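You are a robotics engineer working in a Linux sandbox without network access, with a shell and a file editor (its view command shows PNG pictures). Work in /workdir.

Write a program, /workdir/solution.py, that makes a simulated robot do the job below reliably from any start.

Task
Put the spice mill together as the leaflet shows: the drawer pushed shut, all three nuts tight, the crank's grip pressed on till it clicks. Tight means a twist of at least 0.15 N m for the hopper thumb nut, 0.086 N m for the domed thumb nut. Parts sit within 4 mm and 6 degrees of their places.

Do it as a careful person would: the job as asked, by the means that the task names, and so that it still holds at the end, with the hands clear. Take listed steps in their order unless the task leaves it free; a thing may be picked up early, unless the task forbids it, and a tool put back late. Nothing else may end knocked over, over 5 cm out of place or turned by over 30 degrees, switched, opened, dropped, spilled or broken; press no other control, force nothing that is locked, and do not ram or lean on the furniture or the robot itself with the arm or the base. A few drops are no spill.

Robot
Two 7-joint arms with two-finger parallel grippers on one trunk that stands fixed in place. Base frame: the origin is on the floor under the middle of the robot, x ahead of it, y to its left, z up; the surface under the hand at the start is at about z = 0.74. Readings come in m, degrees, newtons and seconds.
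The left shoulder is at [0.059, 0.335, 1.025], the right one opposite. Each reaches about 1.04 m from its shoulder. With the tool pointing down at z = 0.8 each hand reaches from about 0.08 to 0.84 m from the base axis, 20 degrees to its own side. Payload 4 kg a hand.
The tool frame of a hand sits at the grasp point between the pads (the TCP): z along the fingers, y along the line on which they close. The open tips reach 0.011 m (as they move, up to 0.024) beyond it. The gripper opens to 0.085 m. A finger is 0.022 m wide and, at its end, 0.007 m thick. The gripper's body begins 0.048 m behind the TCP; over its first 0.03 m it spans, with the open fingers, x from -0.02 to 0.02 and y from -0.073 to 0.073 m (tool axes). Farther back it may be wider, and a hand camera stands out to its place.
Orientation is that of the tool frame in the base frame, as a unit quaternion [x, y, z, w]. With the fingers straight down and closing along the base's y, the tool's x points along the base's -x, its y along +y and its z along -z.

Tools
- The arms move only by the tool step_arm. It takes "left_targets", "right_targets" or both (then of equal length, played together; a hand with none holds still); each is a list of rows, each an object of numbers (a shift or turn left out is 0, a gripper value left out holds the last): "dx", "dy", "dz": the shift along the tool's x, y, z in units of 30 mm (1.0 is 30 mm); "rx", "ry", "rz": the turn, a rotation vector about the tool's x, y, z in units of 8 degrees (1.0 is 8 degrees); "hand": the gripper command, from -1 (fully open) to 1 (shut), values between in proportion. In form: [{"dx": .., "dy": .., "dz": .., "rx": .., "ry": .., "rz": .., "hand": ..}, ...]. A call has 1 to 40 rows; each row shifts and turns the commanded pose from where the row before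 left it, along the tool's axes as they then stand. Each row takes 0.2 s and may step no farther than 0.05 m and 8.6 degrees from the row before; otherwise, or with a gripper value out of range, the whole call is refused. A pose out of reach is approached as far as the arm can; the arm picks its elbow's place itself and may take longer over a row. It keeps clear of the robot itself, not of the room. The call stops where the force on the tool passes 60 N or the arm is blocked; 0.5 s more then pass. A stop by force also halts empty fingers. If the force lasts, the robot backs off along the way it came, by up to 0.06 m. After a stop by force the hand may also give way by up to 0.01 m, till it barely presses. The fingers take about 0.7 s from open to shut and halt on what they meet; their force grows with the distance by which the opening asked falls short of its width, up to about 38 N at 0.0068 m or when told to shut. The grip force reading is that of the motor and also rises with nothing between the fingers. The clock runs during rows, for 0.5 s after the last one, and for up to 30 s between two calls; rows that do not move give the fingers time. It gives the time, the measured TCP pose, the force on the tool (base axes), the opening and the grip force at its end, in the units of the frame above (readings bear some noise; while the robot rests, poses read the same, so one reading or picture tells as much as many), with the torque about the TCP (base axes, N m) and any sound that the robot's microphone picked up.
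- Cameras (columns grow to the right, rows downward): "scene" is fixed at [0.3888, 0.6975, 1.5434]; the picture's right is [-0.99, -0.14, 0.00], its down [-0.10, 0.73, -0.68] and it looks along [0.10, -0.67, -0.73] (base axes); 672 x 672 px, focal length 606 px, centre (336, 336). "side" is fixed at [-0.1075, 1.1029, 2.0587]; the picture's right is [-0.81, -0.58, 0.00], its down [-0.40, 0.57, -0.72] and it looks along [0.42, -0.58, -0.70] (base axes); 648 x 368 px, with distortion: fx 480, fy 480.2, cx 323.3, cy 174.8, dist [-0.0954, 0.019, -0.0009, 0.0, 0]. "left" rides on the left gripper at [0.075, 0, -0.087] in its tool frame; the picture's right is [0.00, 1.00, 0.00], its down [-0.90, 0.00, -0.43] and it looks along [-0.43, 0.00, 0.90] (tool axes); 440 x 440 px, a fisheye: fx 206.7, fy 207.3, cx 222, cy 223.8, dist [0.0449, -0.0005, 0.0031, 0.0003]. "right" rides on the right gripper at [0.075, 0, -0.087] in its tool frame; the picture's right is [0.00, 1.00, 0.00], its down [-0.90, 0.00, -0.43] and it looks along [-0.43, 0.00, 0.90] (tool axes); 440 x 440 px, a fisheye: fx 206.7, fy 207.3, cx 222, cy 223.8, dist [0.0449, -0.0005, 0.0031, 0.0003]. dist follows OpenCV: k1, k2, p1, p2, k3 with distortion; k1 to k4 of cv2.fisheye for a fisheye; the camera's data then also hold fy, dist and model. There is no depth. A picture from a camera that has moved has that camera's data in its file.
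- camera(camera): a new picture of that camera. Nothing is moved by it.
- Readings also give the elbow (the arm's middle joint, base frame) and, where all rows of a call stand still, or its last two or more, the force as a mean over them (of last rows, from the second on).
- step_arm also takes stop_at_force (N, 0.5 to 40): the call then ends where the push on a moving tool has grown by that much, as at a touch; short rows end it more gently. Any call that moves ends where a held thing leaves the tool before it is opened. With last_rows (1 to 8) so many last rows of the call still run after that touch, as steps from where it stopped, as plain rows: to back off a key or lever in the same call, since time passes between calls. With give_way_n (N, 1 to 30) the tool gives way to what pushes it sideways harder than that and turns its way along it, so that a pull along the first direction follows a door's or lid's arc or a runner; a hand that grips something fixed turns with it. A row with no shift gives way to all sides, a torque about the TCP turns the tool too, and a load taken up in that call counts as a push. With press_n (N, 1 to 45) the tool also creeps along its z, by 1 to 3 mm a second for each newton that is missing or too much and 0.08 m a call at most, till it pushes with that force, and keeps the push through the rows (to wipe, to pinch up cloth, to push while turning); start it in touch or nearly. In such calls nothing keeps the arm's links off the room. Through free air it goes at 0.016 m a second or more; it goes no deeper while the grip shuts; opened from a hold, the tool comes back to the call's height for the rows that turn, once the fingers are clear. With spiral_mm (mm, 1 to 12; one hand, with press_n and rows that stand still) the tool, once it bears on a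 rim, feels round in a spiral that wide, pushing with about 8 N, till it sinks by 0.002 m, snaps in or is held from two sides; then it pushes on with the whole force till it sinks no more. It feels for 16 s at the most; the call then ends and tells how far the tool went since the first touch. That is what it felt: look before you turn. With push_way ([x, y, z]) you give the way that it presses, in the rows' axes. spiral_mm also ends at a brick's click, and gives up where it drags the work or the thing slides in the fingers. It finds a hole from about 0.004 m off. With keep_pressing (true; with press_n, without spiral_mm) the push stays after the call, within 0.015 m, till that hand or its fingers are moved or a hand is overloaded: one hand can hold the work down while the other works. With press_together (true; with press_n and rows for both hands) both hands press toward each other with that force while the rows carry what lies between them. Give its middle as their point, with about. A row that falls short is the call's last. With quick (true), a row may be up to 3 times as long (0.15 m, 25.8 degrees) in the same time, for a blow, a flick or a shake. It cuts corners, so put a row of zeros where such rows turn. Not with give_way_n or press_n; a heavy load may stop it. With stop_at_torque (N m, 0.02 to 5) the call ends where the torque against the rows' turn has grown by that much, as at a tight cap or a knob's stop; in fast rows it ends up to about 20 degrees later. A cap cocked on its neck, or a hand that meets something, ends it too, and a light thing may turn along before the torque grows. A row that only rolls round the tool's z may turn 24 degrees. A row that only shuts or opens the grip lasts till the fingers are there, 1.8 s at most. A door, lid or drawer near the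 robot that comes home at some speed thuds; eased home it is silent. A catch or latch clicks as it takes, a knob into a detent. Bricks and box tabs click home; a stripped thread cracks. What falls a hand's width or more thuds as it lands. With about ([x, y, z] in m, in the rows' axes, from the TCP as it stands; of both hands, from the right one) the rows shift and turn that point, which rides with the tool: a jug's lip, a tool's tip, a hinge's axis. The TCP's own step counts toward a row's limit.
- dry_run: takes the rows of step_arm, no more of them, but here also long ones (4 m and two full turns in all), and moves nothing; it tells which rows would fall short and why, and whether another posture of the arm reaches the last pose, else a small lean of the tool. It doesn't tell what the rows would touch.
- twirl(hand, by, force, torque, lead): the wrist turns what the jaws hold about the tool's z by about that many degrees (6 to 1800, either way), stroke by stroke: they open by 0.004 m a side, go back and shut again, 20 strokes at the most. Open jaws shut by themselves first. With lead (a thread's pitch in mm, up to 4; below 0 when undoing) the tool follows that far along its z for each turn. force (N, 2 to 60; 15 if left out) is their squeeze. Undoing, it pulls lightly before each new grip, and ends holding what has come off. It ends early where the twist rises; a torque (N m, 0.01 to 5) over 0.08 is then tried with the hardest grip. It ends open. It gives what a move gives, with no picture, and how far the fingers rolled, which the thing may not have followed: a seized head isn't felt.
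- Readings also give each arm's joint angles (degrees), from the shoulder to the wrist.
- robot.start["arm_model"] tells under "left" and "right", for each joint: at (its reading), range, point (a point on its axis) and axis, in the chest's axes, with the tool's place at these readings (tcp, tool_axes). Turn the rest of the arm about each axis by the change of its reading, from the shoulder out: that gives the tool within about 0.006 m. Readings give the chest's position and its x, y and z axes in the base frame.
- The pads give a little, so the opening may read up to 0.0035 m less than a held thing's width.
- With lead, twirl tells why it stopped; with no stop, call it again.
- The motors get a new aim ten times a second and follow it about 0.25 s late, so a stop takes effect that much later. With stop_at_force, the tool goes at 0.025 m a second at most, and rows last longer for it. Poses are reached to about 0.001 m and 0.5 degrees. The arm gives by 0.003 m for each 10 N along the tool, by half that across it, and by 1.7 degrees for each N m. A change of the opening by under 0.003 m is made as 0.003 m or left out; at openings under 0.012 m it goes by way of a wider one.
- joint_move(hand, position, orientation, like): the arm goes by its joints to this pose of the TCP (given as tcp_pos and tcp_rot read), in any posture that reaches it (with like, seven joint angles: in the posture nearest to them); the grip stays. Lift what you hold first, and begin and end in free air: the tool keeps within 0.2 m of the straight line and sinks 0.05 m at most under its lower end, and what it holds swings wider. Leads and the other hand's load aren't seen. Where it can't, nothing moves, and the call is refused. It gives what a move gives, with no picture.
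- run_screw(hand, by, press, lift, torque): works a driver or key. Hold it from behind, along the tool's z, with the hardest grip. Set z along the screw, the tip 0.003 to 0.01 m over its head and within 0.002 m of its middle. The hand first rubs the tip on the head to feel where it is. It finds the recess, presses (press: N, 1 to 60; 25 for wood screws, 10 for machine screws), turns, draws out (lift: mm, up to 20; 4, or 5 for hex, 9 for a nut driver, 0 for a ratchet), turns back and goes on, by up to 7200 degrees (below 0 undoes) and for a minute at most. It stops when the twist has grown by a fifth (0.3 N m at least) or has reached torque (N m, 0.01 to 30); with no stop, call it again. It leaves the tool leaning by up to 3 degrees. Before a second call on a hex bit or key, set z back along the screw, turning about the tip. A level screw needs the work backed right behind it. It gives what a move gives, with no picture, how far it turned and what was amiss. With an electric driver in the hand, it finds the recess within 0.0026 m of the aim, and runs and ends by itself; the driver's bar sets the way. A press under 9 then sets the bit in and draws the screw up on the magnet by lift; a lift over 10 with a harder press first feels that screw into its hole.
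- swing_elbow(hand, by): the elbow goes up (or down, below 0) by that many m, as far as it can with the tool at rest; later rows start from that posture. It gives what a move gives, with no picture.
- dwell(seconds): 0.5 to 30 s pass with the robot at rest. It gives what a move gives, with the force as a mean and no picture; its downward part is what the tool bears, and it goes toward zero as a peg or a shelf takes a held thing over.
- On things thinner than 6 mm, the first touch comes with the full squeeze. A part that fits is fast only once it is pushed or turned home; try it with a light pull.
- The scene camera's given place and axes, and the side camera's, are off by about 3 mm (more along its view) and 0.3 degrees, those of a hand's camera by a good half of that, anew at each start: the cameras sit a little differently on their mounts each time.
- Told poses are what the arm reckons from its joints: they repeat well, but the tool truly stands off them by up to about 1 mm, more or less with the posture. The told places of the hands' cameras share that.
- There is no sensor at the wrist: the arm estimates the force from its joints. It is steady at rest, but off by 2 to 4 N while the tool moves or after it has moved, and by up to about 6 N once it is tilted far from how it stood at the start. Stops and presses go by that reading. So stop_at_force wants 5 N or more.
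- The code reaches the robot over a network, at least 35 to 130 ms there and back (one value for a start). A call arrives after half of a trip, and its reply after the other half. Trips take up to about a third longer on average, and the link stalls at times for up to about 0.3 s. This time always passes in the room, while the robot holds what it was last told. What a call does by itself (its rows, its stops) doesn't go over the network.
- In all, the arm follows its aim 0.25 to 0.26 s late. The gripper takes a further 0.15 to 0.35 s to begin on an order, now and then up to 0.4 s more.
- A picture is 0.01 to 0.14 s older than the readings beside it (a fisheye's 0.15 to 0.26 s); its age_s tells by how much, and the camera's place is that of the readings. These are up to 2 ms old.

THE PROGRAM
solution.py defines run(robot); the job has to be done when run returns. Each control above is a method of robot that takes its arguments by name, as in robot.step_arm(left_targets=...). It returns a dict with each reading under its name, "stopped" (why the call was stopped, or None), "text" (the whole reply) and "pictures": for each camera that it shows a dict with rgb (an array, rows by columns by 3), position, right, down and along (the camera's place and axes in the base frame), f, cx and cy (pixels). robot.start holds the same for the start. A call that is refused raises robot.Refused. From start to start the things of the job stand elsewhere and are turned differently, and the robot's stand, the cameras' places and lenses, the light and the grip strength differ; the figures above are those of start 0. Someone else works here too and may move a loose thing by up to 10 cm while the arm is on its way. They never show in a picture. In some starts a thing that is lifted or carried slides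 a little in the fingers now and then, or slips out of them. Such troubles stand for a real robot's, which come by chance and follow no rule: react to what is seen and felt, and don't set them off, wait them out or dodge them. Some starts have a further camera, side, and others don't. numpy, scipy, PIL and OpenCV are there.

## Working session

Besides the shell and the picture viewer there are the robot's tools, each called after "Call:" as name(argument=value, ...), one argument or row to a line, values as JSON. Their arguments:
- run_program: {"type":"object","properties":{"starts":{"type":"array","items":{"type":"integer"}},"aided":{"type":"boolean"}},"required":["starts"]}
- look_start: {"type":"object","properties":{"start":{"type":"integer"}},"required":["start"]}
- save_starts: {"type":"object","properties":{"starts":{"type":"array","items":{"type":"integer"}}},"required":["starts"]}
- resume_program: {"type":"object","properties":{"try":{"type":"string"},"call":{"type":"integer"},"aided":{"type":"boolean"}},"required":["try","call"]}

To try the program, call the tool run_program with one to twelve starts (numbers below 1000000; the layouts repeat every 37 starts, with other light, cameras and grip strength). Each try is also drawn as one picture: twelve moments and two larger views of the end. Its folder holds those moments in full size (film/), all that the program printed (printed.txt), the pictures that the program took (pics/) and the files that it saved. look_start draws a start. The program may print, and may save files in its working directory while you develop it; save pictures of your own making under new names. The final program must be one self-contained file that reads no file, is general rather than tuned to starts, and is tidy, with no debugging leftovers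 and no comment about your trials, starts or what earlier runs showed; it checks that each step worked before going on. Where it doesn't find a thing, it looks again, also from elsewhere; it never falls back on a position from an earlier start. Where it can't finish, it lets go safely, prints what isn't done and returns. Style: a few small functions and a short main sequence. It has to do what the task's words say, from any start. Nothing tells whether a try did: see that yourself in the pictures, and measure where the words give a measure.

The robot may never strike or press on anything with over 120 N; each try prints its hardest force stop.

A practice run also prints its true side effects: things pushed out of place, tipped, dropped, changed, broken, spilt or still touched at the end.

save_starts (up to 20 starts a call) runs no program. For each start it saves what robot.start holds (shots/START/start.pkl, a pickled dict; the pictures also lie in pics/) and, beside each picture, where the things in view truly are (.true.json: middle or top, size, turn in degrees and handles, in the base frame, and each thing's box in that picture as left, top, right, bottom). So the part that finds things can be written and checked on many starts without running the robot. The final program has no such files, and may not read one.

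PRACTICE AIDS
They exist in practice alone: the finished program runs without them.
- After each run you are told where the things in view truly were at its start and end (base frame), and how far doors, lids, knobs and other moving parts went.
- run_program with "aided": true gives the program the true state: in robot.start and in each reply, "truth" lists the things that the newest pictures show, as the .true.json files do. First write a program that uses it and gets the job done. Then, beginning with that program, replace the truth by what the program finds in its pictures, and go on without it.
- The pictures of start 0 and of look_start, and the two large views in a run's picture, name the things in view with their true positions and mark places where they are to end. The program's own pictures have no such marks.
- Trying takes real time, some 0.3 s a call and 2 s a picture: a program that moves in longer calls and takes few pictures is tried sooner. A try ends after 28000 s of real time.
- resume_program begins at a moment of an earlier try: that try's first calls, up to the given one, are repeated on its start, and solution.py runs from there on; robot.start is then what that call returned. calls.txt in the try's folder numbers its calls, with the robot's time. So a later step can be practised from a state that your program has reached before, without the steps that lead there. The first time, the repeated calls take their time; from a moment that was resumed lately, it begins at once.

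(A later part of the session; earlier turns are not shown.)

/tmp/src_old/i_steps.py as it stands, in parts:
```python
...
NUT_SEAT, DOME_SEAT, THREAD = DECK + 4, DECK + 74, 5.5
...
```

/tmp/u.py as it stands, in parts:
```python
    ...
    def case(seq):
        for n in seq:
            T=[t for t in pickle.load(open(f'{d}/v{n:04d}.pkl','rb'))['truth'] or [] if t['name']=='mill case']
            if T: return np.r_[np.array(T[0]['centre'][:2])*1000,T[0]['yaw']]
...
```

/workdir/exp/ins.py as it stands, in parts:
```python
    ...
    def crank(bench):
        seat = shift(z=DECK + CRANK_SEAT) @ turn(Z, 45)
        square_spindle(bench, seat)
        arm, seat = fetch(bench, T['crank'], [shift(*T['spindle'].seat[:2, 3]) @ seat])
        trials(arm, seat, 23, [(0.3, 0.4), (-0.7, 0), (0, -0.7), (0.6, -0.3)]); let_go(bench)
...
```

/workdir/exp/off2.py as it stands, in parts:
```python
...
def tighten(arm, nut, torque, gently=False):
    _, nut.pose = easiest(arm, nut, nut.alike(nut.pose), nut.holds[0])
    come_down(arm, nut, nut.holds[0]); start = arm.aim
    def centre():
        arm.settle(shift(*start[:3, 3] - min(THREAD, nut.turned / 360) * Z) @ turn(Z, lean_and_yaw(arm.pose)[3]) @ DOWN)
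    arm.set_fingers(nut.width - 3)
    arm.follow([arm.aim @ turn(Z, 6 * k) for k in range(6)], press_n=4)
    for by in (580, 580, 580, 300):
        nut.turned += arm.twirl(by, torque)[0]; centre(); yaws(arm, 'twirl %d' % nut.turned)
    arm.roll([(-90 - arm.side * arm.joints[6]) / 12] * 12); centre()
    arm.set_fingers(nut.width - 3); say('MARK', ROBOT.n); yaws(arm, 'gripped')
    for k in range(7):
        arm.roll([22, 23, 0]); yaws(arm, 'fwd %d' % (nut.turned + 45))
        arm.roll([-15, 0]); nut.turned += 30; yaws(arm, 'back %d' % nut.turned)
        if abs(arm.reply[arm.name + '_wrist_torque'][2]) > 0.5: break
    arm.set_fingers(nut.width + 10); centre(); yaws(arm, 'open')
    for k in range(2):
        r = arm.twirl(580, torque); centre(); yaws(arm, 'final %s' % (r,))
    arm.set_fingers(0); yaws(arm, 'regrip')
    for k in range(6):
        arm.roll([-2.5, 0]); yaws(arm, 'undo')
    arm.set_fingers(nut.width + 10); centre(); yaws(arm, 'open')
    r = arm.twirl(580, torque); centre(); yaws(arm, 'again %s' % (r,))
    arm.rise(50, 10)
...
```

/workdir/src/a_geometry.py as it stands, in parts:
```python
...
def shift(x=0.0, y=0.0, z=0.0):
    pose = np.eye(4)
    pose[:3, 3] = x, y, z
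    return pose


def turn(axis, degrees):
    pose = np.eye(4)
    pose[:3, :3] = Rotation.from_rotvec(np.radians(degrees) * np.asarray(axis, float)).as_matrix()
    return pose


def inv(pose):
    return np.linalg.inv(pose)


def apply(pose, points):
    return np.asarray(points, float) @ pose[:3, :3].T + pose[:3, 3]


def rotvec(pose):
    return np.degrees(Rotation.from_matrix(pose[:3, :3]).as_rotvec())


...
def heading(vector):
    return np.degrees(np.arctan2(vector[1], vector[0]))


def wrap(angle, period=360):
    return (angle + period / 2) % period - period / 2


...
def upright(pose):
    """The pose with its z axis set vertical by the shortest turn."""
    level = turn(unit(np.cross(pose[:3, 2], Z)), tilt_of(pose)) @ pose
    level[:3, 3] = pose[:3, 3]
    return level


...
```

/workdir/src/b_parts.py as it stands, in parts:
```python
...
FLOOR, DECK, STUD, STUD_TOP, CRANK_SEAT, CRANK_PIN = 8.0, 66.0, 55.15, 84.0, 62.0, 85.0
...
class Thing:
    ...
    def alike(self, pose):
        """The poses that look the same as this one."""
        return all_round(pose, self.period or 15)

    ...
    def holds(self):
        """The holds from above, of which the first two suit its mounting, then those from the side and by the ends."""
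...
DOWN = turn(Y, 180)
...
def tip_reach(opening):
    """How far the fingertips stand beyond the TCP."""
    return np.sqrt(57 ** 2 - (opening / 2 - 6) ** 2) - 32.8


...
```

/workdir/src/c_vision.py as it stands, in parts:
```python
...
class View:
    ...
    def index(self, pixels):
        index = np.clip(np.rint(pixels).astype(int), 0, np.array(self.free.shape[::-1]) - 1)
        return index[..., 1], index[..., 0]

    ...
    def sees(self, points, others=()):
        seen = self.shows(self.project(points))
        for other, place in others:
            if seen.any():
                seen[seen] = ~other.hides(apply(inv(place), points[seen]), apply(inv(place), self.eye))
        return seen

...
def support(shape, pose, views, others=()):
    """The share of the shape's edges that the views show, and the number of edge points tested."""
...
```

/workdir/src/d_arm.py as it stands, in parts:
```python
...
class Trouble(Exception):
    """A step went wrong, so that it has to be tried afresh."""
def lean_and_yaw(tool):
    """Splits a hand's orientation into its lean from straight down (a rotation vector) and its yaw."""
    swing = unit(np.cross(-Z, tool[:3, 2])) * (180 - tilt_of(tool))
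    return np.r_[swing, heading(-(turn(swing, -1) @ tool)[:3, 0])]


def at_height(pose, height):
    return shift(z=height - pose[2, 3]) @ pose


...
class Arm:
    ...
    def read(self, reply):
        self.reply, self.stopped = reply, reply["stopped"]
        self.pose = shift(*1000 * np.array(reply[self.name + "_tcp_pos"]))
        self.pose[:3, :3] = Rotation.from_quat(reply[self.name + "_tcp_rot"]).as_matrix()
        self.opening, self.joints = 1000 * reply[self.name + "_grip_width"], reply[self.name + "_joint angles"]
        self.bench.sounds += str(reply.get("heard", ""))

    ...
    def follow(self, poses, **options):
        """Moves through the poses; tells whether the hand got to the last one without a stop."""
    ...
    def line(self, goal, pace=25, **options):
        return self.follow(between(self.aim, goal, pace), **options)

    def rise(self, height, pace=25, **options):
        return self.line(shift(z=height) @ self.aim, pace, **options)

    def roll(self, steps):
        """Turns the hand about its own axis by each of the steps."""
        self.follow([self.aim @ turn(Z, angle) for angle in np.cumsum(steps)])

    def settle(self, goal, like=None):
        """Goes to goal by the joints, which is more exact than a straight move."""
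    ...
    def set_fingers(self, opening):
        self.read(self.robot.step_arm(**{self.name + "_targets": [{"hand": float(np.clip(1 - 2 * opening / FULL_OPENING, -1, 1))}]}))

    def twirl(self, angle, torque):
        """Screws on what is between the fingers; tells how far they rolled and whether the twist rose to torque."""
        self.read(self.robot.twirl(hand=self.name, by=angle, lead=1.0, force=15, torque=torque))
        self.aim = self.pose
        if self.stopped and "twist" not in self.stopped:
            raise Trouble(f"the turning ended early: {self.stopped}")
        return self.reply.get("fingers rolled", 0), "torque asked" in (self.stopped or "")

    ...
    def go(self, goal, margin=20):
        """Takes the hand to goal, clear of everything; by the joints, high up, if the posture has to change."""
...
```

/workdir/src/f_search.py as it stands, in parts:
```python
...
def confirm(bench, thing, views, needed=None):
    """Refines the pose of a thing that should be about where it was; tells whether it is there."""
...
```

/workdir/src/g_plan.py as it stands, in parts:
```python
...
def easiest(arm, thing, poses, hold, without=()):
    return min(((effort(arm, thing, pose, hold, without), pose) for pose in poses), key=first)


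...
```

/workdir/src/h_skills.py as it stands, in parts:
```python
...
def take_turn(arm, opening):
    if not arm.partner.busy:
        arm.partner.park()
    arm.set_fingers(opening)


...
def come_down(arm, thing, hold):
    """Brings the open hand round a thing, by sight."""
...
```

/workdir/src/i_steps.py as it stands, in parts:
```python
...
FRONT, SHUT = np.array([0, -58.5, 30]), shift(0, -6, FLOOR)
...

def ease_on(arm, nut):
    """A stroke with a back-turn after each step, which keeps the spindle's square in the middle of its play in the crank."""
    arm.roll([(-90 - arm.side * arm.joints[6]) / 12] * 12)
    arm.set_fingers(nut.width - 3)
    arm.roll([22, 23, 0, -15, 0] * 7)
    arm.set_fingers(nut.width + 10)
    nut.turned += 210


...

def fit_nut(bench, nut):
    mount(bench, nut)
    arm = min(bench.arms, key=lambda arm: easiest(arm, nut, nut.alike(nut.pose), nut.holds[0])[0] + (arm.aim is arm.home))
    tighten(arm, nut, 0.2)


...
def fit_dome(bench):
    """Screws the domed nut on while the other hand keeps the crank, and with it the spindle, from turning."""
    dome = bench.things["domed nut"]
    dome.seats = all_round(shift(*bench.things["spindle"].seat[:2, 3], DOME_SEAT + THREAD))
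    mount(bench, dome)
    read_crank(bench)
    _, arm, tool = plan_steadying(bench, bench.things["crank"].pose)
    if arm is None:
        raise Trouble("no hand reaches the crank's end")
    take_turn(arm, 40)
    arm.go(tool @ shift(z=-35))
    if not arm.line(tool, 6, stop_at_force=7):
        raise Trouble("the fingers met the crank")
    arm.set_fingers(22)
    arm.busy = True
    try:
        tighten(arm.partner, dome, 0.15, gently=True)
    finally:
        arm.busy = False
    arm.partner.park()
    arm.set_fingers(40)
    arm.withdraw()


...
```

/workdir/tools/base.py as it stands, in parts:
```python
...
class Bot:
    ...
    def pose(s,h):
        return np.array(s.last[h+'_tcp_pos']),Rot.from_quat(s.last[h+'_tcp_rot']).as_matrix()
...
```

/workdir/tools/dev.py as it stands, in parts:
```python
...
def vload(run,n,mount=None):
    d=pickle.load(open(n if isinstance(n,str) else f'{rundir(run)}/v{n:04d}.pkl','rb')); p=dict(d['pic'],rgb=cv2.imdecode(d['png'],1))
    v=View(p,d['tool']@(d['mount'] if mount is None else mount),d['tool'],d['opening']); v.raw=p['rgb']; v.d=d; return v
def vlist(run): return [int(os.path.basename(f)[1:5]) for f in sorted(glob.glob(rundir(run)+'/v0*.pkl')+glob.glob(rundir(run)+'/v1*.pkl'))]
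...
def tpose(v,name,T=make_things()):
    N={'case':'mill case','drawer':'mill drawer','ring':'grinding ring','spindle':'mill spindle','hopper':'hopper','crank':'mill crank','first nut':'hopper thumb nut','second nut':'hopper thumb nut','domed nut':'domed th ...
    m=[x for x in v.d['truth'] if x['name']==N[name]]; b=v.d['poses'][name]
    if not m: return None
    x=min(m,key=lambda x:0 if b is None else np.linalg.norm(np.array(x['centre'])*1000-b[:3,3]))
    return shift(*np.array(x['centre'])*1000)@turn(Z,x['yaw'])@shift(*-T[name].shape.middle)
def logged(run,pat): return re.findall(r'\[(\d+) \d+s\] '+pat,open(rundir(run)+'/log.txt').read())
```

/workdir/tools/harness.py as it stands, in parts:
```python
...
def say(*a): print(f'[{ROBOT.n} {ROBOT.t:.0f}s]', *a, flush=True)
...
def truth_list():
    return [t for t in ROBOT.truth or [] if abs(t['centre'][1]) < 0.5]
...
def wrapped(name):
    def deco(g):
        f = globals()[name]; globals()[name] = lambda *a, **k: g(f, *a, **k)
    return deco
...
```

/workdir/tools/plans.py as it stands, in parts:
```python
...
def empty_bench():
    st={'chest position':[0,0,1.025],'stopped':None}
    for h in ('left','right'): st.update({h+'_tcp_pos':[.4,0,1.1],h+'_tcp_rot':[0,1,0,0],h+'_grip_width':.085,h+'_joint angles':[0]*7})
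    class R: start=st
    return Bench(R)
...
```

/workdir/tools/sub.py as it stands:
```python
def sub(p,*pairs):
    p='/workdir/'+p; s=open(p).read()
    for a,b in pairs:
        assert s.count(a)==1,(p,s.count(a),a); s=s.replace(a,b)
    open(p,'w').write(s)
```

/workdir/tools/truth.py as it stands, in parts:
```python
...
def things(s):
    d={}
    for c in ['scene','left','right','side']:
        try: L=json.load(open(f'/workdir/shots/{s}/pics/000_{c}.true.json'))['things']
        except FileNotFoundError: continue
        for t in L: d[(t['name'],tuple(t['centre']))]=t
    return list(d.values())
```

```bash
cd /workdir; cp -r src /tmp/src_038; cat > /tmp/p1.py <<'EOF'
from sub import sub
s=open('src/i_steps.py').read()
a=s.index("def ease_on"); b=s.index("def fit_nut")
s=s[:a]+'''def bear_on(arm, nut, angle):
    """A stroke under a firm push, so that the spindle does not turn through its play in the crank; gives the roll."""
    arm.roll([(-90 - arm.side * arm.joints[6]) / 12] * 12)
    arm.settle(arm.aim)
    arm.set_fingers(0)
    arm.follow([arm.aim] * 8, press_n=30)
    start = arm.pose
    arm.follow([start @ turn(Z, angle * k / 10) for k in range(1, 11)], press_n=30, stop_at_torque=0.25)
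    arm.settle(upright(arm.pose @ DOWN) @ shift(z=0.5) @ DOWN)
    arm.set_fingers(nut.width + 10)
    return wrap(rotvec(inv(start) @ arm.pose)[2] - 120) + 120


def tighten(arm, nut, torque, on_spindle=False):
    """Runs a nut down its thread till it takes the torque, and checks that it is down and turns no more."""
    hold = nut.holds[0]
    _, nut.pose = easiest(arm, nut, nut.alike(nut.pose), hold)
    come_down(arm, nut, hold)
    arm.set_fingers(nut.width - 3)
    arm.follow([arm.aim @ turn(Z, 6 * k) for k in range(6)], press_n=4)
    for count in range(14):
        if on_spindle and 1650 < nut.turned < 2130 and count < 7:
            rolled, tight = bear_on(arm, nut, min(220, 2140 - nut.turned)), False
        else:
            rolled, tight = arm.twirl(580, torque)
        nut.turned += rolled
        nut.seat = shift(z=-min(THREAD, nut.turned / 360)) @ nut.seats[0]
        nut.pose = at_height(nut.pose, (arm.bench.case.pose @ nut.seat)[2, 3])
        if tight and rolled < 15 and nut.turned > 1600:
            arm.rise(50, 10)
            return
        arm.settle(shift(*(nut.pose @ hold.pose)[:3, 3]) @ turn(Z, lean_and_yaw(arm.pose)[3]) @ DOWN)
    raise Trouble(f"the {nut.name} did not get tight")


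'''+s[b:]
s=s.replace("gently=True","on_spindle=True")
open('src/i_steps.py','w').write(s)
EOF
PYTHONPATH=tools python3 /tmp/p1.py; cat > exp/off5.py <<'EOF'
def yaws(arm, tag):
    ROBOT.camera(camera='scene'); y = {t['name']: t for t in truth_list()}
    g = lambda k: y[k]['yaw'] if k in y else np.nan
    say('Y', tag, 'off %.0f' % wrap(g('mill spindle') - g('mill crank'), 90), 'sp', g('mill spindle'), 'cr', g('mill crank'), 'nut', g('domed thumb nut'),
        'tilt', y.get('mill crank', {}).get('tilt'), 'z', y.get('domed thumb nut', {}).get('centre'), 'hand %.1f' % lean_and_yaw(arm.pose)[3], 'T', arm.reply[arm.name + '_wrist_torque'], arm.stopped or '')
@wrapped('bear_on')
def _(f, arm, nut, angle):
    yaws(arm, 'before'); r = f(arm, nut, angle); yaws(arm, 'bear %.0f' % (nut.turned + r)); return r
def main(bench, left):
    fit_dome(bench); yaws(bench.arms[1], 'end')
    arm = bench.arms[0]; crank = bench.things['crank']
    for k in range(6):
        take_turn(arm, 0); end = crank.pose @ shift(CRANK_PIN, 30 - 2.3 * k, -2); tool = shift(*end[:3, 3] + tip_reach(0) * Z) @ turn(Z, heading(crank.pose[:3, 0])) @ DOWN
        if k == 0: arm.go(tool)
        arm.line(shift(*-11 * crank.pose[:3, 1]) @ tool, 2); yaws(arm, 'nudge')
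EOF
./b off5 runs/038_start77/ck_10.pkl
```

```text
1972 lines
```

Call:
resume_program(
  try="038_start77",
  call=481,
  aided=true,
)

```text
start 77: the program ran to its end; ended at 1564 s after 129 calls; force stops 0; side effects: none; picture: runs/042_start77/film.png
truly, at the start (base frame, m): mill case middle [0.514, -0.007, 0.794], turned -22.0 degrees; mill drawer middle [0.466, 0.163, 0.774], turned -102.0 degrees; grinding ring middle [0.781, 0.219, 0.754], turned 158.0 degrees; mill spindle middle [0.688, 0.036, 0.795], turned -145.0 degrees; hopper middle [0.746, -0.092, 0.779], turned -102.0 degrees; mill crank middle [0.512, -0.179, 0.77], turned -91.0 degrees; hopper thumb nut middle [0.43, -0.179, 0.76], turned -97.0 degrees; hopper thumb nut middle [0.782, -0.228, 0.748], turned 108.0 degrees; domed thumb nut middle [0.563, -0.372, 0.75], turned 18.0 degrees; crank grip middle [0.43, -0.13, 0.765], turned -169.0 degrees; grey work board middle [0.594, -0.014, 0.75], turned -91.0 degrees
truly, at the end (base frame, m): mill case middle [0.567, 0.022, 0.794], turned -79.0 degrees; mill drawer middle [0.553, 0.02, 0.782], turned -79.0 degrees; grinding ring middle [0.568, 0.023, 0.826], turned 51.0 degrees; mill spindle middle [0.568, 0.023, 0.861], turned 147.0 degrees; hopper middle [0.568, 0.022, 0.845], turned -33.0 degrees; mill crank middle [0.587, 0.061, 0.89], turned 64.0 degrees; hopper thumb nut middle [0.632, -0.021, 0.831], turned -93.0 degrees; hopper thumb nut middle [0.502, 0.065, 0.831], turned 144.0 degrees; domed thumb nut middle [0.568, 0.023, 0.902], turned -46.0 degrees; crank grip middle [0.429, -0.126, 0.766], turned 102.0 degrees; grey work board middle [0.594, -0.014, 0.75], turned -91.0 degrees; leaflet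 middle [0.939, -0.113, 0.873], turned -96.0 degrees
```

```bash
cd /workdir; grep " Y \|MARK\|CRASH\|Error\|Refused\|TIGHT" runs/042_start77/log.txt | cut -c1-240; awk '$1>=538 && $1<=566' runs/042_start77/calllog.txt | grep -v camera | cut -c1-250
```

```text
[539 1434s] Y before off 0 sp 161.0 cr 71.0 nut 86.0 tilt 5 z [0.567, 0.023, 0.904] hand 100.6 T [-0.02, -0.03, -0.08] 
[547 1447s] Y bear 1791 off 0 sp 161.0 cr 71.0 nut 32.0 tilt 4 z [0.567, 0.022, 0.903] hand -113.3 T [0.28, 0.15, -0.05] 
[549 1448s] Y before off 0 sp 161.0 cr 71.0 nut 32.0 tilt 4 z [0.567, 0.022, 0.903] hand -113.3 T [0.29, 0.01, -0.04] 
[557 1459s] Y bear 1814 off 0 sp 161.0 cr 71.0 nut 17.0 tilt 4 z [0.567, 0.023, 0.903] hand -57.2 T [0.12, -0.02, -0.03] 
[559 1460s] Y before off 0 sp 161.0 cr 71.0 nut 17.0 tilt 4 z [0.567, 0.023, 0.903] hand -57.4 T [0.28, 0.12, 0.04] 
[567 1471s] Y bear 1840 off 1 sp 161.0 cr 70.0 nut -12.0 tilt 3 z [0.568, 0.023, 0.903] hand -57.2 T [-0.22, 0.02, 0.0] 
[569 1472s] Y before off 1 sp 161.0 cr 70.0 nut -12.0 tilt 3 z [0.568, 0.023, 0.903] hand -57.2 T [-0.06, -0.06, -0.12] 
[577 1483s] Y bear 1864 off 1 sp 161.0 cr 70.0 nut -43.0 tilt 3 z [0.568, 0.023, 0.903] hand -58.2 T [0.12, 0.22, -0.06] 
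[582 1530s] TIGHT domed nut 2180.6031260792006
[589 1540s] Y end off -6 sp 154.0 cr 70.0 nut -39.0 tilt 0 z [0.569, 0.023, 0.902] hand -120.2 T [-0.04, 0.19, -0.1] 
[595 1554s] Y nudge off -6 sp 154.0 cr 70.0 nut -39.0 tilt 0 z [0.569, 0.023, 0.902] hand 73.1 T [-0.2, -0.16, -0.08] 
[598 1556s] Y nudge off -6 sp 154.0 cr 70.0 nut -39.0 tilt 0 z [0.569, 0.023, 0.902] hand 73.1 T [0.09, -0.31, -0.06] 
[601 1558s] Y nudge off -7 sp 152.0 cr 69.0 nut -41.0 tilt 0 z [0.568, 0.023, 0.902] hand 73.1 T [-0.13, -0.35, 0.0] 
[604 1560s] Y nudge off -6 sp 151.0 cr 67.0 nut -43.0 tilt 0 z [0.568, 0.023, 0.902] hand 73.1 T [0.17, -0.35, 0.03] 
[607 1562s] Y nudge off -6 sp 149.0 cr 65.0 nut -44.0 tilt 0 z [0.568, 0.023, 0.902] hand 73.1 T [-0.14, -0.32, 0.03] 
[610 1563s] Y nudge off -7 sp 147.0 cr 64.0 nut -46.0 tilt 0 z [0.568, 0.023, 0.902] hand 73.2 T [-0.16, -0.26, 0.05] 
538 1434.3 joint_move {'hand': 'right'} p=[568.1  22.1 919.4] w=35.2 F=[-0.3, 0.0, 2.9] T=[-0.02, -0.03, -0.08] j=[  42   48   17   57  -13   77 -107]  
540 1438.0 step_arm {'right_targets': 12} p=[568.3  22.  919.8] w=35.2 F=[0.2, -0.3, 3.7] T=[0.01, -0.11, -0.11] j=[ 14  60 -63  55  51  88  57]  
541 1438.9 joint_move {'hand': 'right'} p=[568.3  22.  919.4] w=35.2 F=[-0.4, 0.4, 2.9] T=[-0.08, -0.15, -0.05] j=[ 14  61 -63  55  51  88  57]  
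542 1440.3 step_arm {'right_targets': 1} p=[568.4  22.  919.6] w=23.9 F=[0.2, 1.7, 4.1] T=[-0.19, -0.14, -0.06] j=[ 14  61 -63  55  51  88  57]  
543 1442.5 step_arm {'right_targets': 8, 'press_n': 30} p=[568.2  22.7 917. ] w=23.9 F=[-2.4, -3.3, 27.6] T=[-0.19, 0.18, -0.02] j=[ 14  60 -63  55  51  87  57]  
544 1444.7 step_arm {'right_targets': 10, 'press_n': 30, 'stop_at_torque': 0.25} p=[567.5  23.4 910.9] w=23.6 F=[-0.6, -0.9, 1.5] T=[0.09, 0.13, 0.15] j=[ 16  57 -52  56  42  82  10] stopped in row 3 (right hand): the torque grew by the amount asked;
545 1445.6 joint_move {'hand': 'right'} p=[567.8  23.7 911. ] w=23.6 F=[1.0, -1.1, 2.0] T=[0.32, 0.12, 0.06] j=[ 16  57 -52  55  42  83  10]  
546 1446.6 step_arm {'right_targets': 1} p=[567.8  23.7 911. ] w=34.4 F=[1.2, -1.2, 1.7] T=[0.28, 0.15, -0.05] j=[ 16  57 -52  55  42  83  10]  
548 1447.6 joint_move {'hand': 'right'} p=[568.   22.2 920. ] w=34.4 F=[0.4, -1.7, 2.3] T=[0.29, 0.01, -0.04] j=[ 16  57 -52  55  41  84  11]  
550 1450.8 step_arm {'right_targets': 12} p=[568.   21.9 919.6] w=34.4 F=[-0.5, -0.4, 1.5] T=[0.08, -0.23, 0.0] j=[ 13  61 -65  55  53  88  85]  
551 1451.6 joint_move {'hand': 'right'} p=[568.   22.  919.5] w=34.4 F=[-0.7, -1.1, 1.5] T=[0.13, -0.27, 0.05] j=[ 13  61 -65  55  53  88  85]  
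552 1453.0 step_arm {'right_targets': 1} p=[568.1  22.1 919.6] w=23.6 F=[-0.1, -0.5, 2.3] T=[0.07, -0.22, 0.07] j=[ 13  61 -65  55  53  88  85]  
553 1455.2 step_arm {'right_targets': 8, 'press_n': 30} p=[568.4  22.5 916.1] w=23.2 F=[-3.1, -3.4, 30.4] T=[-0.4, 0.01, -0.03] j=[ 13  61 -65  56  53  87  85]  
554 1456.7 step_arm {'right_targets': 10, 'press_n': 30, 'stop_at_torque': 0.25} p=[568.2  22.3 916.3] w=23.2 F=[-0.7, 0.1, 1.2] T=[-0.01, -0.09, -0.05] j=[ 14  59 -60  56  48  85  63] stopped in row 2 (right hand): the torque grew by the amount aske
555 1457.7 joint_move {'hand': 'right'} p=[568.4  22.6 916.4] w=23.2 F=[0.5, -0.3, 1.4] T=[-0.01, -0.25, -0.01] j=[ 14  59 -59  55  48  85  64]  
556 1458.8 step_arm {'right_targets': 1} p=[568.3  22.6 916.3] w=34.4 F=[0.2, -0.9, 1.2] T=[0.12, -0.02, -0.03] j=[ 14  59 -59  55  48  85  64]  
558 1459.8 joint_move {'hand': 'right'} p=[568.4  21.6 919.6] w=34.4 F=[0.7, -1.7, 1.7] T=[0.28, 0.12, 0.04] j=[ 14  59 -59  55  47  86  64]  
560 1462.9 step_arm {'right_targets': 12} p=[568.   21.9 919.4] w=34.4 F=[-0.2, 0.5, 1.9] T=[-0.07, -0.07, -0.07] j=[ 14  60 -62  55  50  87  89]  
561 1463.8 joint_move {'hand': 'right'} p=[568.1  22.1 919.5] w=34.4 F=[-0.4, -1.9, 2.2] T=[0.25, -0.01, 0.02] j=[ 14  60 -60  55  48  87  90]  
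562 1465.1 step_arm {'right_targets': 1} p=[568.2  22.1 919.8] w=23.2 F=[-0.2, -1.2, 2.4] T=[0.18, 0.0, -0.01] j=[ 14  60 -60  55  48  87  90]  
563 1467.3 step_arm {'right_targets': 8, 'press_n': 30} p=[568.8  22.6 916.8] w=23.2 F=[-2.7, -3.8, 29.8] T=[0.04, 0.16, -0.01] j=[ 14  59 -60  56  48  85  89]  
564 1468.9 step_arm {'right_targets': 10, 'press_n': 30, 'stop_at_torque': 0.25} p=[569.   22.5 916.3] w=23.2 F=[0.3, -1.5, 3.1] T=[0.05, 0.1, -0.02] j=[ 15  58 -54  56  44  84  65] stopped in row 2 (right hand): the torque grew by the amount asked; 
565 1469.8 joint_move {'hand': 'right'} p=[569.6  22.6 916.4] w=23.2 F=[0.8, -0.5, 2.2] T=[0.0, -0.16, 0.04] j=[ 16  57 -52  55  42  84  66]  
566 1471.0 step_arm {'right_targets': 1} p=[569.3  22.6 916.6] w=34.4 F=[1.0, 0.8, 1.8] T=[-0.22, 0.02, 0.0] j=[ 16  57 -52  55  42  84  66]  
```

```bash
cd /workdir; python3 - <<'EOF'
s=open('exp/off2.py').read()
a=s.index("    for by in (580"); b=s.index("    arm.rise(50, 10)")
s=s[:a]+'''    for by in (580, 580, 580):
        nut.turned += arm.twirl(by, torque)[0]; centre(); yaws(arm, 'twirl %d' % nut.turned)
    for k in range(4):
        arm.roll([(-80 - arm.side * arm.joints[6]) / 12] * 12); centre()
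        arm.set_fingers(0)
        arm.follow([arm.aim] * 6, press_n=20)
        for by in [(160,), (80, 80), (30, 30, 20), (20, 20, 20)][k]:
            t0 = arm.pose
            arm.follow([arm.aim] * 2 + [arm.aim @ turn(Z, a) for a in range(10, by + 1, 10)], press_n=20, stop_at_torque=0.3)
            nut.turned += rotvec(inv(t0) @ arm.pose)[2]
            yaws(arm, 'pressed %d z %.1f' % (nut.turned, arm.pose[2, 3]))
        centre()
        arm.set_fingers(nut.width + 10); yaws(arm, 'open')
    for k in range(2):
        r = arm.twirl(580, torque); centre(); yaws(arm, 'final %s' % (r,))
'''+s[b:]
s+=open('exp/off5.py').read().split("yaws(bench.arms[1], 'end')\n")[1]
open('exp/off6.py','w').write(s.replace('gently','on_spindle'))
EOF
./b off6 runs/038_start77/ck_10.pkl; tail -8 solution.py | cut -c1-150
```

```text
1992 lines
    arm.rise(50, 10)
def main(bench, left):
    fit_dome(bench)
    arm = bench.arms[0]; crank = bench.things['crank']
    for k in range(6):
        take_turn(arm, 0); end = crank.pose @ shift(CRANK_PIN, 30 - 2.3 * k, -2); tool = shift(*end[:3, 3] + tip_reach(0) * Z) @ turn(Z, heading(crank
        if k == 0: arm.go(tool)
        arm.line(shift(*-11 * crank.pose[:3, 1]) @ tool, 2); yaws(arm, 'nudge')
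```

Call:
resume_program(
  try="038_start77",
  call=481,
  aided=true,
)

```text
start 77: the program ran to its end; ended at 1562 s after 140 calls; force stops 0; side effects: sm crank is still touched; picture: runs/043_start77/film.png
truly, at the start (base frame, m): mill case middle [0.514, -0.007, 0.794], turned -22.0 degrees; mill drawer middle [0.466, 0.163, 0.774], turned -102.0 degrees; grinding ring middle [0.781, 0.219, 0.754], turned 158.0 degrees; mill spindle middle [0.688, 0.036, 0.795], turned -145.0 degrees; hopper middle [0.746, -0.092, 0.779], turned -102.0 degrees; mill crank middle [0.512, -0.179, 0.77], turned -91.0 degrees; hopper thumb nut middle [0.43, -0.179, 0.76], turned -97.0 degrees; hopper thumb nut middle [0.782, -0.228, 0.748], turned 108.0 degrees; domed thumb nut middle [0.563, -0.372, 0.75], turned 18.0 degrees; crank grip middle [0.43, -0.13, 0.765], turned -169.0 degrees; grey work board middle [0.594, -0.014, 0.75], turned -91.0 degrees
truly, at the end (base frame, m): mill case middle [0.568, 0.022, 0.794], turned -79.0 degrees; mill drawer middle [0.553, 0.02, 0.782], turned -79.0 degrees; grinding ring middle [0.568, 0.023, 0.826], turned 51.0 degrees; mill spindle middle [0.568, 0.023, 0.861], turned 150.0 degrees; hopper middle [0.568, 0.023, 0.845], turned -33.0 degrees; mill crank middle [0.587, 0.061, 0.89], turned 64.0 degrees; hopper thumb nut middle [0.633, -0.021, 0.831], turned -93.0 degrees; hopper thumb nut middle [0.503, 0.066, 0.831], turned 144.0 degrees; domed thumb nut middle [0.569, 0.023, 0.903], turned -37.0 degrees; crank grip middle [0.429, -0.125, 0.766], turned 102.0 degrees; grey work board middle [0.594, -0.013, 0.75], turned -91.0 degrees; leaflet middle [0.939, -0.113, 0.873], turned -96.0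 degrees
```

```bash
cd /workdir; grep " Y \|MARK\|CRASH\|Error\|Refused\|TIGHT" runs/043_start77/log.txt | cut -c1-200
```

```text
[535 1342s] Y twirl 580 off -1 sp 161.0 cr 72.0 nut 159.0 tilt 4 z [0.568, 0.022, 0.907] hand -179.0 T [0.1, 0.1, -0.04] 
[538 1389s] Y twirl 1160 off -1 sp 161.0 cr 72.0 nut -58.0 tilt 4 z [0.568, 0.022, 0.905] hand 140.5 T [0.03, 0.07, -0.05] 
[541 1436s] Y twirl 1740 off 0 sp 161.0 cr 71.0 nut 87.0 tilt 4 z [0.568, 0.022, 0.904] hand 100.6 T [0.0, -0.09, -0.1] 
[547 1450s] Y pressed 1899 z 918.4 off -1 sp 161.0 cr 72.0 nut -70.0 tilt 2 z [0.569, 0.022, 0.903] hand 127.1 T [0.02, 0.0, -0.04] 
[550 1452s] Y open off -1 sp 161.0 cr 72.0 nut -69.0 tilt 3 z [0.568, 0.022, 0.903] hand 127.1 T [-0.07, 0.04, -0.1] 
[556 1464s] Y pressed 1979 z 918.3 off -2 sp 160.0 cr 72.0 nut -151.0 tilt 3 z [0.569, 0.023, 0.903] hand -138.5 T [0.14, -0.01, 0.05] 
[558 1467s] Y pressed 2059 z 917.8 off -3 sp 159.0 cr 72.0 nut 128.0 tilt 1 z [0.569, 0.023, 0.903] hand 141.5 T [0.0, -0.01, -0.02] 
[561 1471s] Y open off -3 sp 159.0 cr 72.0 nut 128.0 tilt 1 z [0.568, 0.022, 0.903] hand 141.5 T [-0.13, 0.01, -0.02] 
[567 1480s] Y pressed 2089 z 919.1 off -4 sp 158.0 cr 72.0 nut 98.0 tilt 1 z [0.569, 0.023, 0.903] hand -82.5 T [0.1, 0.09, -0.02] 
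[569 1482s] Y pressed 2119 z 918.9 off -4 sp 158.0 cr 72.0 nut 68.0 tilt 1 z [0.569, 0.023, 0.903] hand -112.6 T [0.19, -0.04, -0.05] 
[571 1484s] Y pressed 2139 z 918.8 off -4 sp 158.0 cr 72.0 nut 48.0 tilt 1 z [0.569, 0.023, 0.903] hand -132.5 T [-0.22, -0.02, -0.12] 
[574 1486s] Y open off -4 sp 158.0 cr 72.0 nut 48.0 tilt 0 z [0.568, 0.022, 0.903] hand -132.4 T [0.31, 0.14, -0.04] 
[580 1494s] Y pressed 2159 z 917.0 off -4 sp 157.0 cr 71.0 nut 35.0 tilt 0 z [0.568, 0.023, 0.902] hand -67.4 T [-0.07, 0.15, 0.1] 
[582 1496s] Y pressed 2178 z 916.8 off -4 sp 157.0 cr 71.0 nut 16.0 tilt 0 z [0.569, 0.023, 0.902] hand -87.2 T [0.03, -0.12, 0.03] 
[584 1498s] Y pressed 2198 z 916.5 off -4 sp 157.0 cr 71.0 nut -3.0 tilt 1 z [0.569, 0.023, 0.902] hand -107.1 T [0.01, -0.25, 0.01] 
[587 1501s] Y open off -4 sp 158.0 cr 72.0 nut -3.0 tilt 2 z [0.569, 0.025, 0.903] hand -107.2 T [0.03, -0.02, 0.06] 
[590 1514s] Y final (2.0, True) off -5 sp 158.0 cr 73.0 nut -17.0 tilt 0 z [0.568, 0.023, 0.902] hand -120.3 T [0.18, 0.05, -0.07] 
[593 1527s] Y final (2.0, True) off -4 sp 159.0 cr 73.0 nut -28.0 tilt 0 z [0.568, 0.022, 0.902] hand -130.7 T [0.26, -0.02, 0.16] 
[606 1552s] Y nudge off -5 sp 156.0 cr 71.0 nut -31.0 tilt 0 z [0.568, 0.022, 0.902] hand 72.8 T [-0.11, -0.26, 0.02] 
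[609 1554s] Y nudge off -5 sp 155.0 cr 70.0 nut -32.0 tilt 0 z [0.568, 0.023, 0.902] hand 72.8 T [-0.12, -0.37, 0.03] 
[612 1556s] Y nudge off -5 sp 153.0 cr 68.0 nut -34.0 tilt 0 z [0.568, 0.023, 0.902] hand 72.8 T [-0.12, -0.48, 0.07] 
[615 1558s] Y nudge off -4 sp 152.0 cr 66.0 nut -35.0 tilt 0 z [0.568, 0.023, 0.902] hand 72.8 T [-0.33, -0.34, 0.04] 
[618 1560s] Y nudge off -4 sp 151.0 cr 65.0 nut -36.0 tilt 1 z [0.569, 0.023, 0.903] hand 72.8 T [-0.2, -0.24, 0.06] 
[621 1562s] Y nudge off -4 sp 150.0 cr 64.0 nut -37.0 tilt 1 z [0.569, 0.023, 0.903] hand 72.8 T [-0.01, -0.41, 0.1] 
```

```bash
cd /workdir; ls runs | cut -d_ -f1 | sort | uniq -c | awk '$1>1' | tr '\n' ' '; echo; for r in $(ls runs | cut -d_ -f1 | sort | uniq -c | awk '$1>1 && $2>=20 && $2<38 {print $2}'); do OMP_NUM_THREADS=1 python3 tools/events.py $r 2>&1 | grep -o "^[0-9]*_start[0-9]*\|JUMP [^;]*" | tr '\n' ' ' | sed 's/ \([0-9]*_start\)/\n\1/g' | grep JUMP | cut -c1-200; done
```

```text
      2 006      12 023      12 024      12 025      12 026       8 027       8 028       4 030      12 038 
027_start1 JUMP case 151-154 by 15 z794 (going for ['drawer'])
027_start3 JUMP case 115-118 by 15 z794 (going for ['drawer']) JUMP case 122-125 by 16 z794 (going for ['drawer']) JUMP case 143-146 by 15 z794 (going for ['drawer']) JUMP case 487-490 by 17 z794 (goi
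027_start4 JUMP grip 225-242 by 73 z753 (going for ['drawer']) 
```

```bash
cd /workdir; cat > /tmp/d.py <<'EOF'
import sys; sys.path.insert(0,'/workdir/tools')
from plans import *
rows=[]
for s in (77,82,95,98,100,103,107):
    run=f'038_start{s}'; a=int(logged(run,'checkpoint 04')[0]); b=int(logged(run,'checkpoint 06')[0])
    c=int(logged(run,'checkpoint 03')[0])
    for n in vlist(run):
        if not c<n<b+60: continue
        v=vload(run,n); B=empty_bench(); d=v.d
        if d['held'] or d['poses']['case'] is None: continue
        B.case.pose=d['poses']['case']; dr=B.things['drawer']; e=apply(inv(B.case.pose),v.eye)-FRONT
        if e[1]>15 or np.linalg.norm(e)>280 or not v.sees(apply(B.case.pose,[[0,-74,31.5]]))[0]: continue
        if not confirm(B,B.case,[v]): print(s,n,e.round(),'case?'); continue
        hid=[(B.case.shape,B.case.pose)]
        sup=[support(dr.shape,B.case.pose@shift(y=-y)@SHUT,[v],hid) for y in np.arange(-1,80)]
        k=np.argmax([x[0] for x in sup]); t=tpose(v,'drawer'); tc=tpose(v,'case')
        T={x['name']:np.array(x['centre'])*1000 for x in d['truth']}
        print(s,n,e.round(),'out',k-1,'sup %.2f n %d'%sup[k],'next %.2f'%max(x[0] for j,x in enumerate(sup) if abs(j-k)>2),'true %.0f'%(np.hypot(*(T['mill drawer']-T['mill case'])[:2])-15) if 'mill drawer' in T else '')
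EOF
OMP_NUM_THREADS=1 python3 /tmp/d.py
```

```text
77 186 [  80. -130.  126.] out 42 sup 0.61 n 219 next 0.38 true 42
77 197 [  79. -131.  125.] out -1 sup 0.64 n 63 next 0.49 true -1
77 219 [-169.   12.  144.] out 2 sup 0.51 n 14 next 0.25 true -1
77 311 [-124.  -12.  171.] out -1 sup 0.48 n 19 next 0.28 true -1
77 313 [-123.  -13.  142.] out -1 sup 0.34 n 11 next 0.26 true -1
82 185 [  79. -132.  127.] out 40 sup 0.42 n 219 next 0.38 true 40
82 200 [  83. -131.  129.] out -1 sup 0.62 n 63 next 0.50 true -1
82 209 [-137.  -85.  140.] out -1 sup 0.51 n 53 next 0.22 true -1
82 234 [-172.  -32.  213.] out -1 sup 0.31 n 22 next 0.30 true -1
82 259 [140. -24. 214.] out -1 sup 0.49 n 21 next 0.36 true -1
82 268 [-119.  -59.  139.] out -1 sup 0.57 n 51 next 0.33 true -1
82 270 [-119.  -60.  110.] out -1 sup 0.46 n 47 next 0.24 true -1
82 313 [-101.  -33.  212.] out -1 sup 0.33 n 22 next 0.27 true -1
82 338 [137. -96. 213.] out -1 sup 0.65 n 51 next 0.39 true -1
82 353 [135. -37. 117.] out -1 sup 0.35 n 44 next 0.33 true -1
82 383 [-135.  -32.  213.] out 12 sup 0.30 n 125 next 0.29 true -1
82 408 [139. -59. 214.] out -1 sup 0.48 n 42 next 0.30 true -1
82 423 [135. -37. 117.] out -1 sup 0.40 n 44 next 0.31 true -1
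82 454 [-171.  -31.  213.] out -1 sup 0.31 n 21 next 0.27 true -1
82 479 [140. -23. 214.] out -1 sup 0.47 n 21 next 0.36 true -1
82 510 [-181.  -77.   53.] out -1 sup 0.71 n 80 next 0.33 true -1
82 512 [-182.  -76.   26.] out 0 sup 0.49 n 74 next 0.38 true -1
82 527 [ -84. -123.  165.] out -1 sup 0.69 n 64 next 0.32 true -1
82 532 [-11. -32. 179.] out 0 sup 0.38 n 35 next 0.29 true -1
82 534 [-11. -32. 150.] out -1 sup 0.37 n 33 next 0.30 true -1
82 577 [-101. -139.  169.] out -1 sup 0.58 n 51 next 0.40 true -1
82 582 [-101. -139.  174.] out -1 sup 0.59 n 47 next 0.35 true -1
82 602 [-54.   4. 239.] out -1 sup 0.54 n 17 next 0.22 true -1
82 607 [  -3. -230.  144.] out 3 sup 0.64 n 76 next 0.54 true -1
82 609 [  -3. -232.  116.] out 0 sup 0.67 n 66 next 0.63 true -1
95 221 [  81. -130.  124.] out 43 sup 0.48 n 224 next 0.35 true 42
95 236 [  81. -130.  124.] out -1 sup 0.63 n 62 next 0.41 true -1
98 193 [  77. -130.  122.] out 42 sup 0.51 n 219 next 0.35 true 41
98 204 [  79. -129.  122.] out -1 sup 0.65 n 64 next 0.54 true -1
98 226 [ 18. -42. 128.] out -1 sup 0.53 n 47 next 0.33 true -1
98 254 [-38.  -5. 200.] out -1 sup 0.42 n 19 next 0.24 true -1
98 359 [-55.   8. 233.] out 0 sup 0.53 n 18 next 0.21 true -1
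100 230 [  82. -133.  127.] out 42 sup 0.64 n 218 next 0.38 true 42
100 245 [  81. -134.  128.] out -1 sup 0.55 n 62 next 0.50 true -1
100 329 [-56.   8. 240.] out -1 sup 0.55 n 16 next 0.28 true -1
103 171 [  81. -132.  127.] out 42 sup 0.54 n 219 next 0.33 true 42
103 182 [  82. -132.  126.] out -1 sup 0.58 n 62 next 0.57 true -1
103 228 [-55.   4. 206.] out -1 sup 0.51 n 15 next 0.28 true -1
103 252 [-55.   5. 247.] out -1 sup 0.49 n 17 next 0.23 true -1
107 147 [  77. -131.  124.] case?
107 162 [  81. -130.  128.] case?
```

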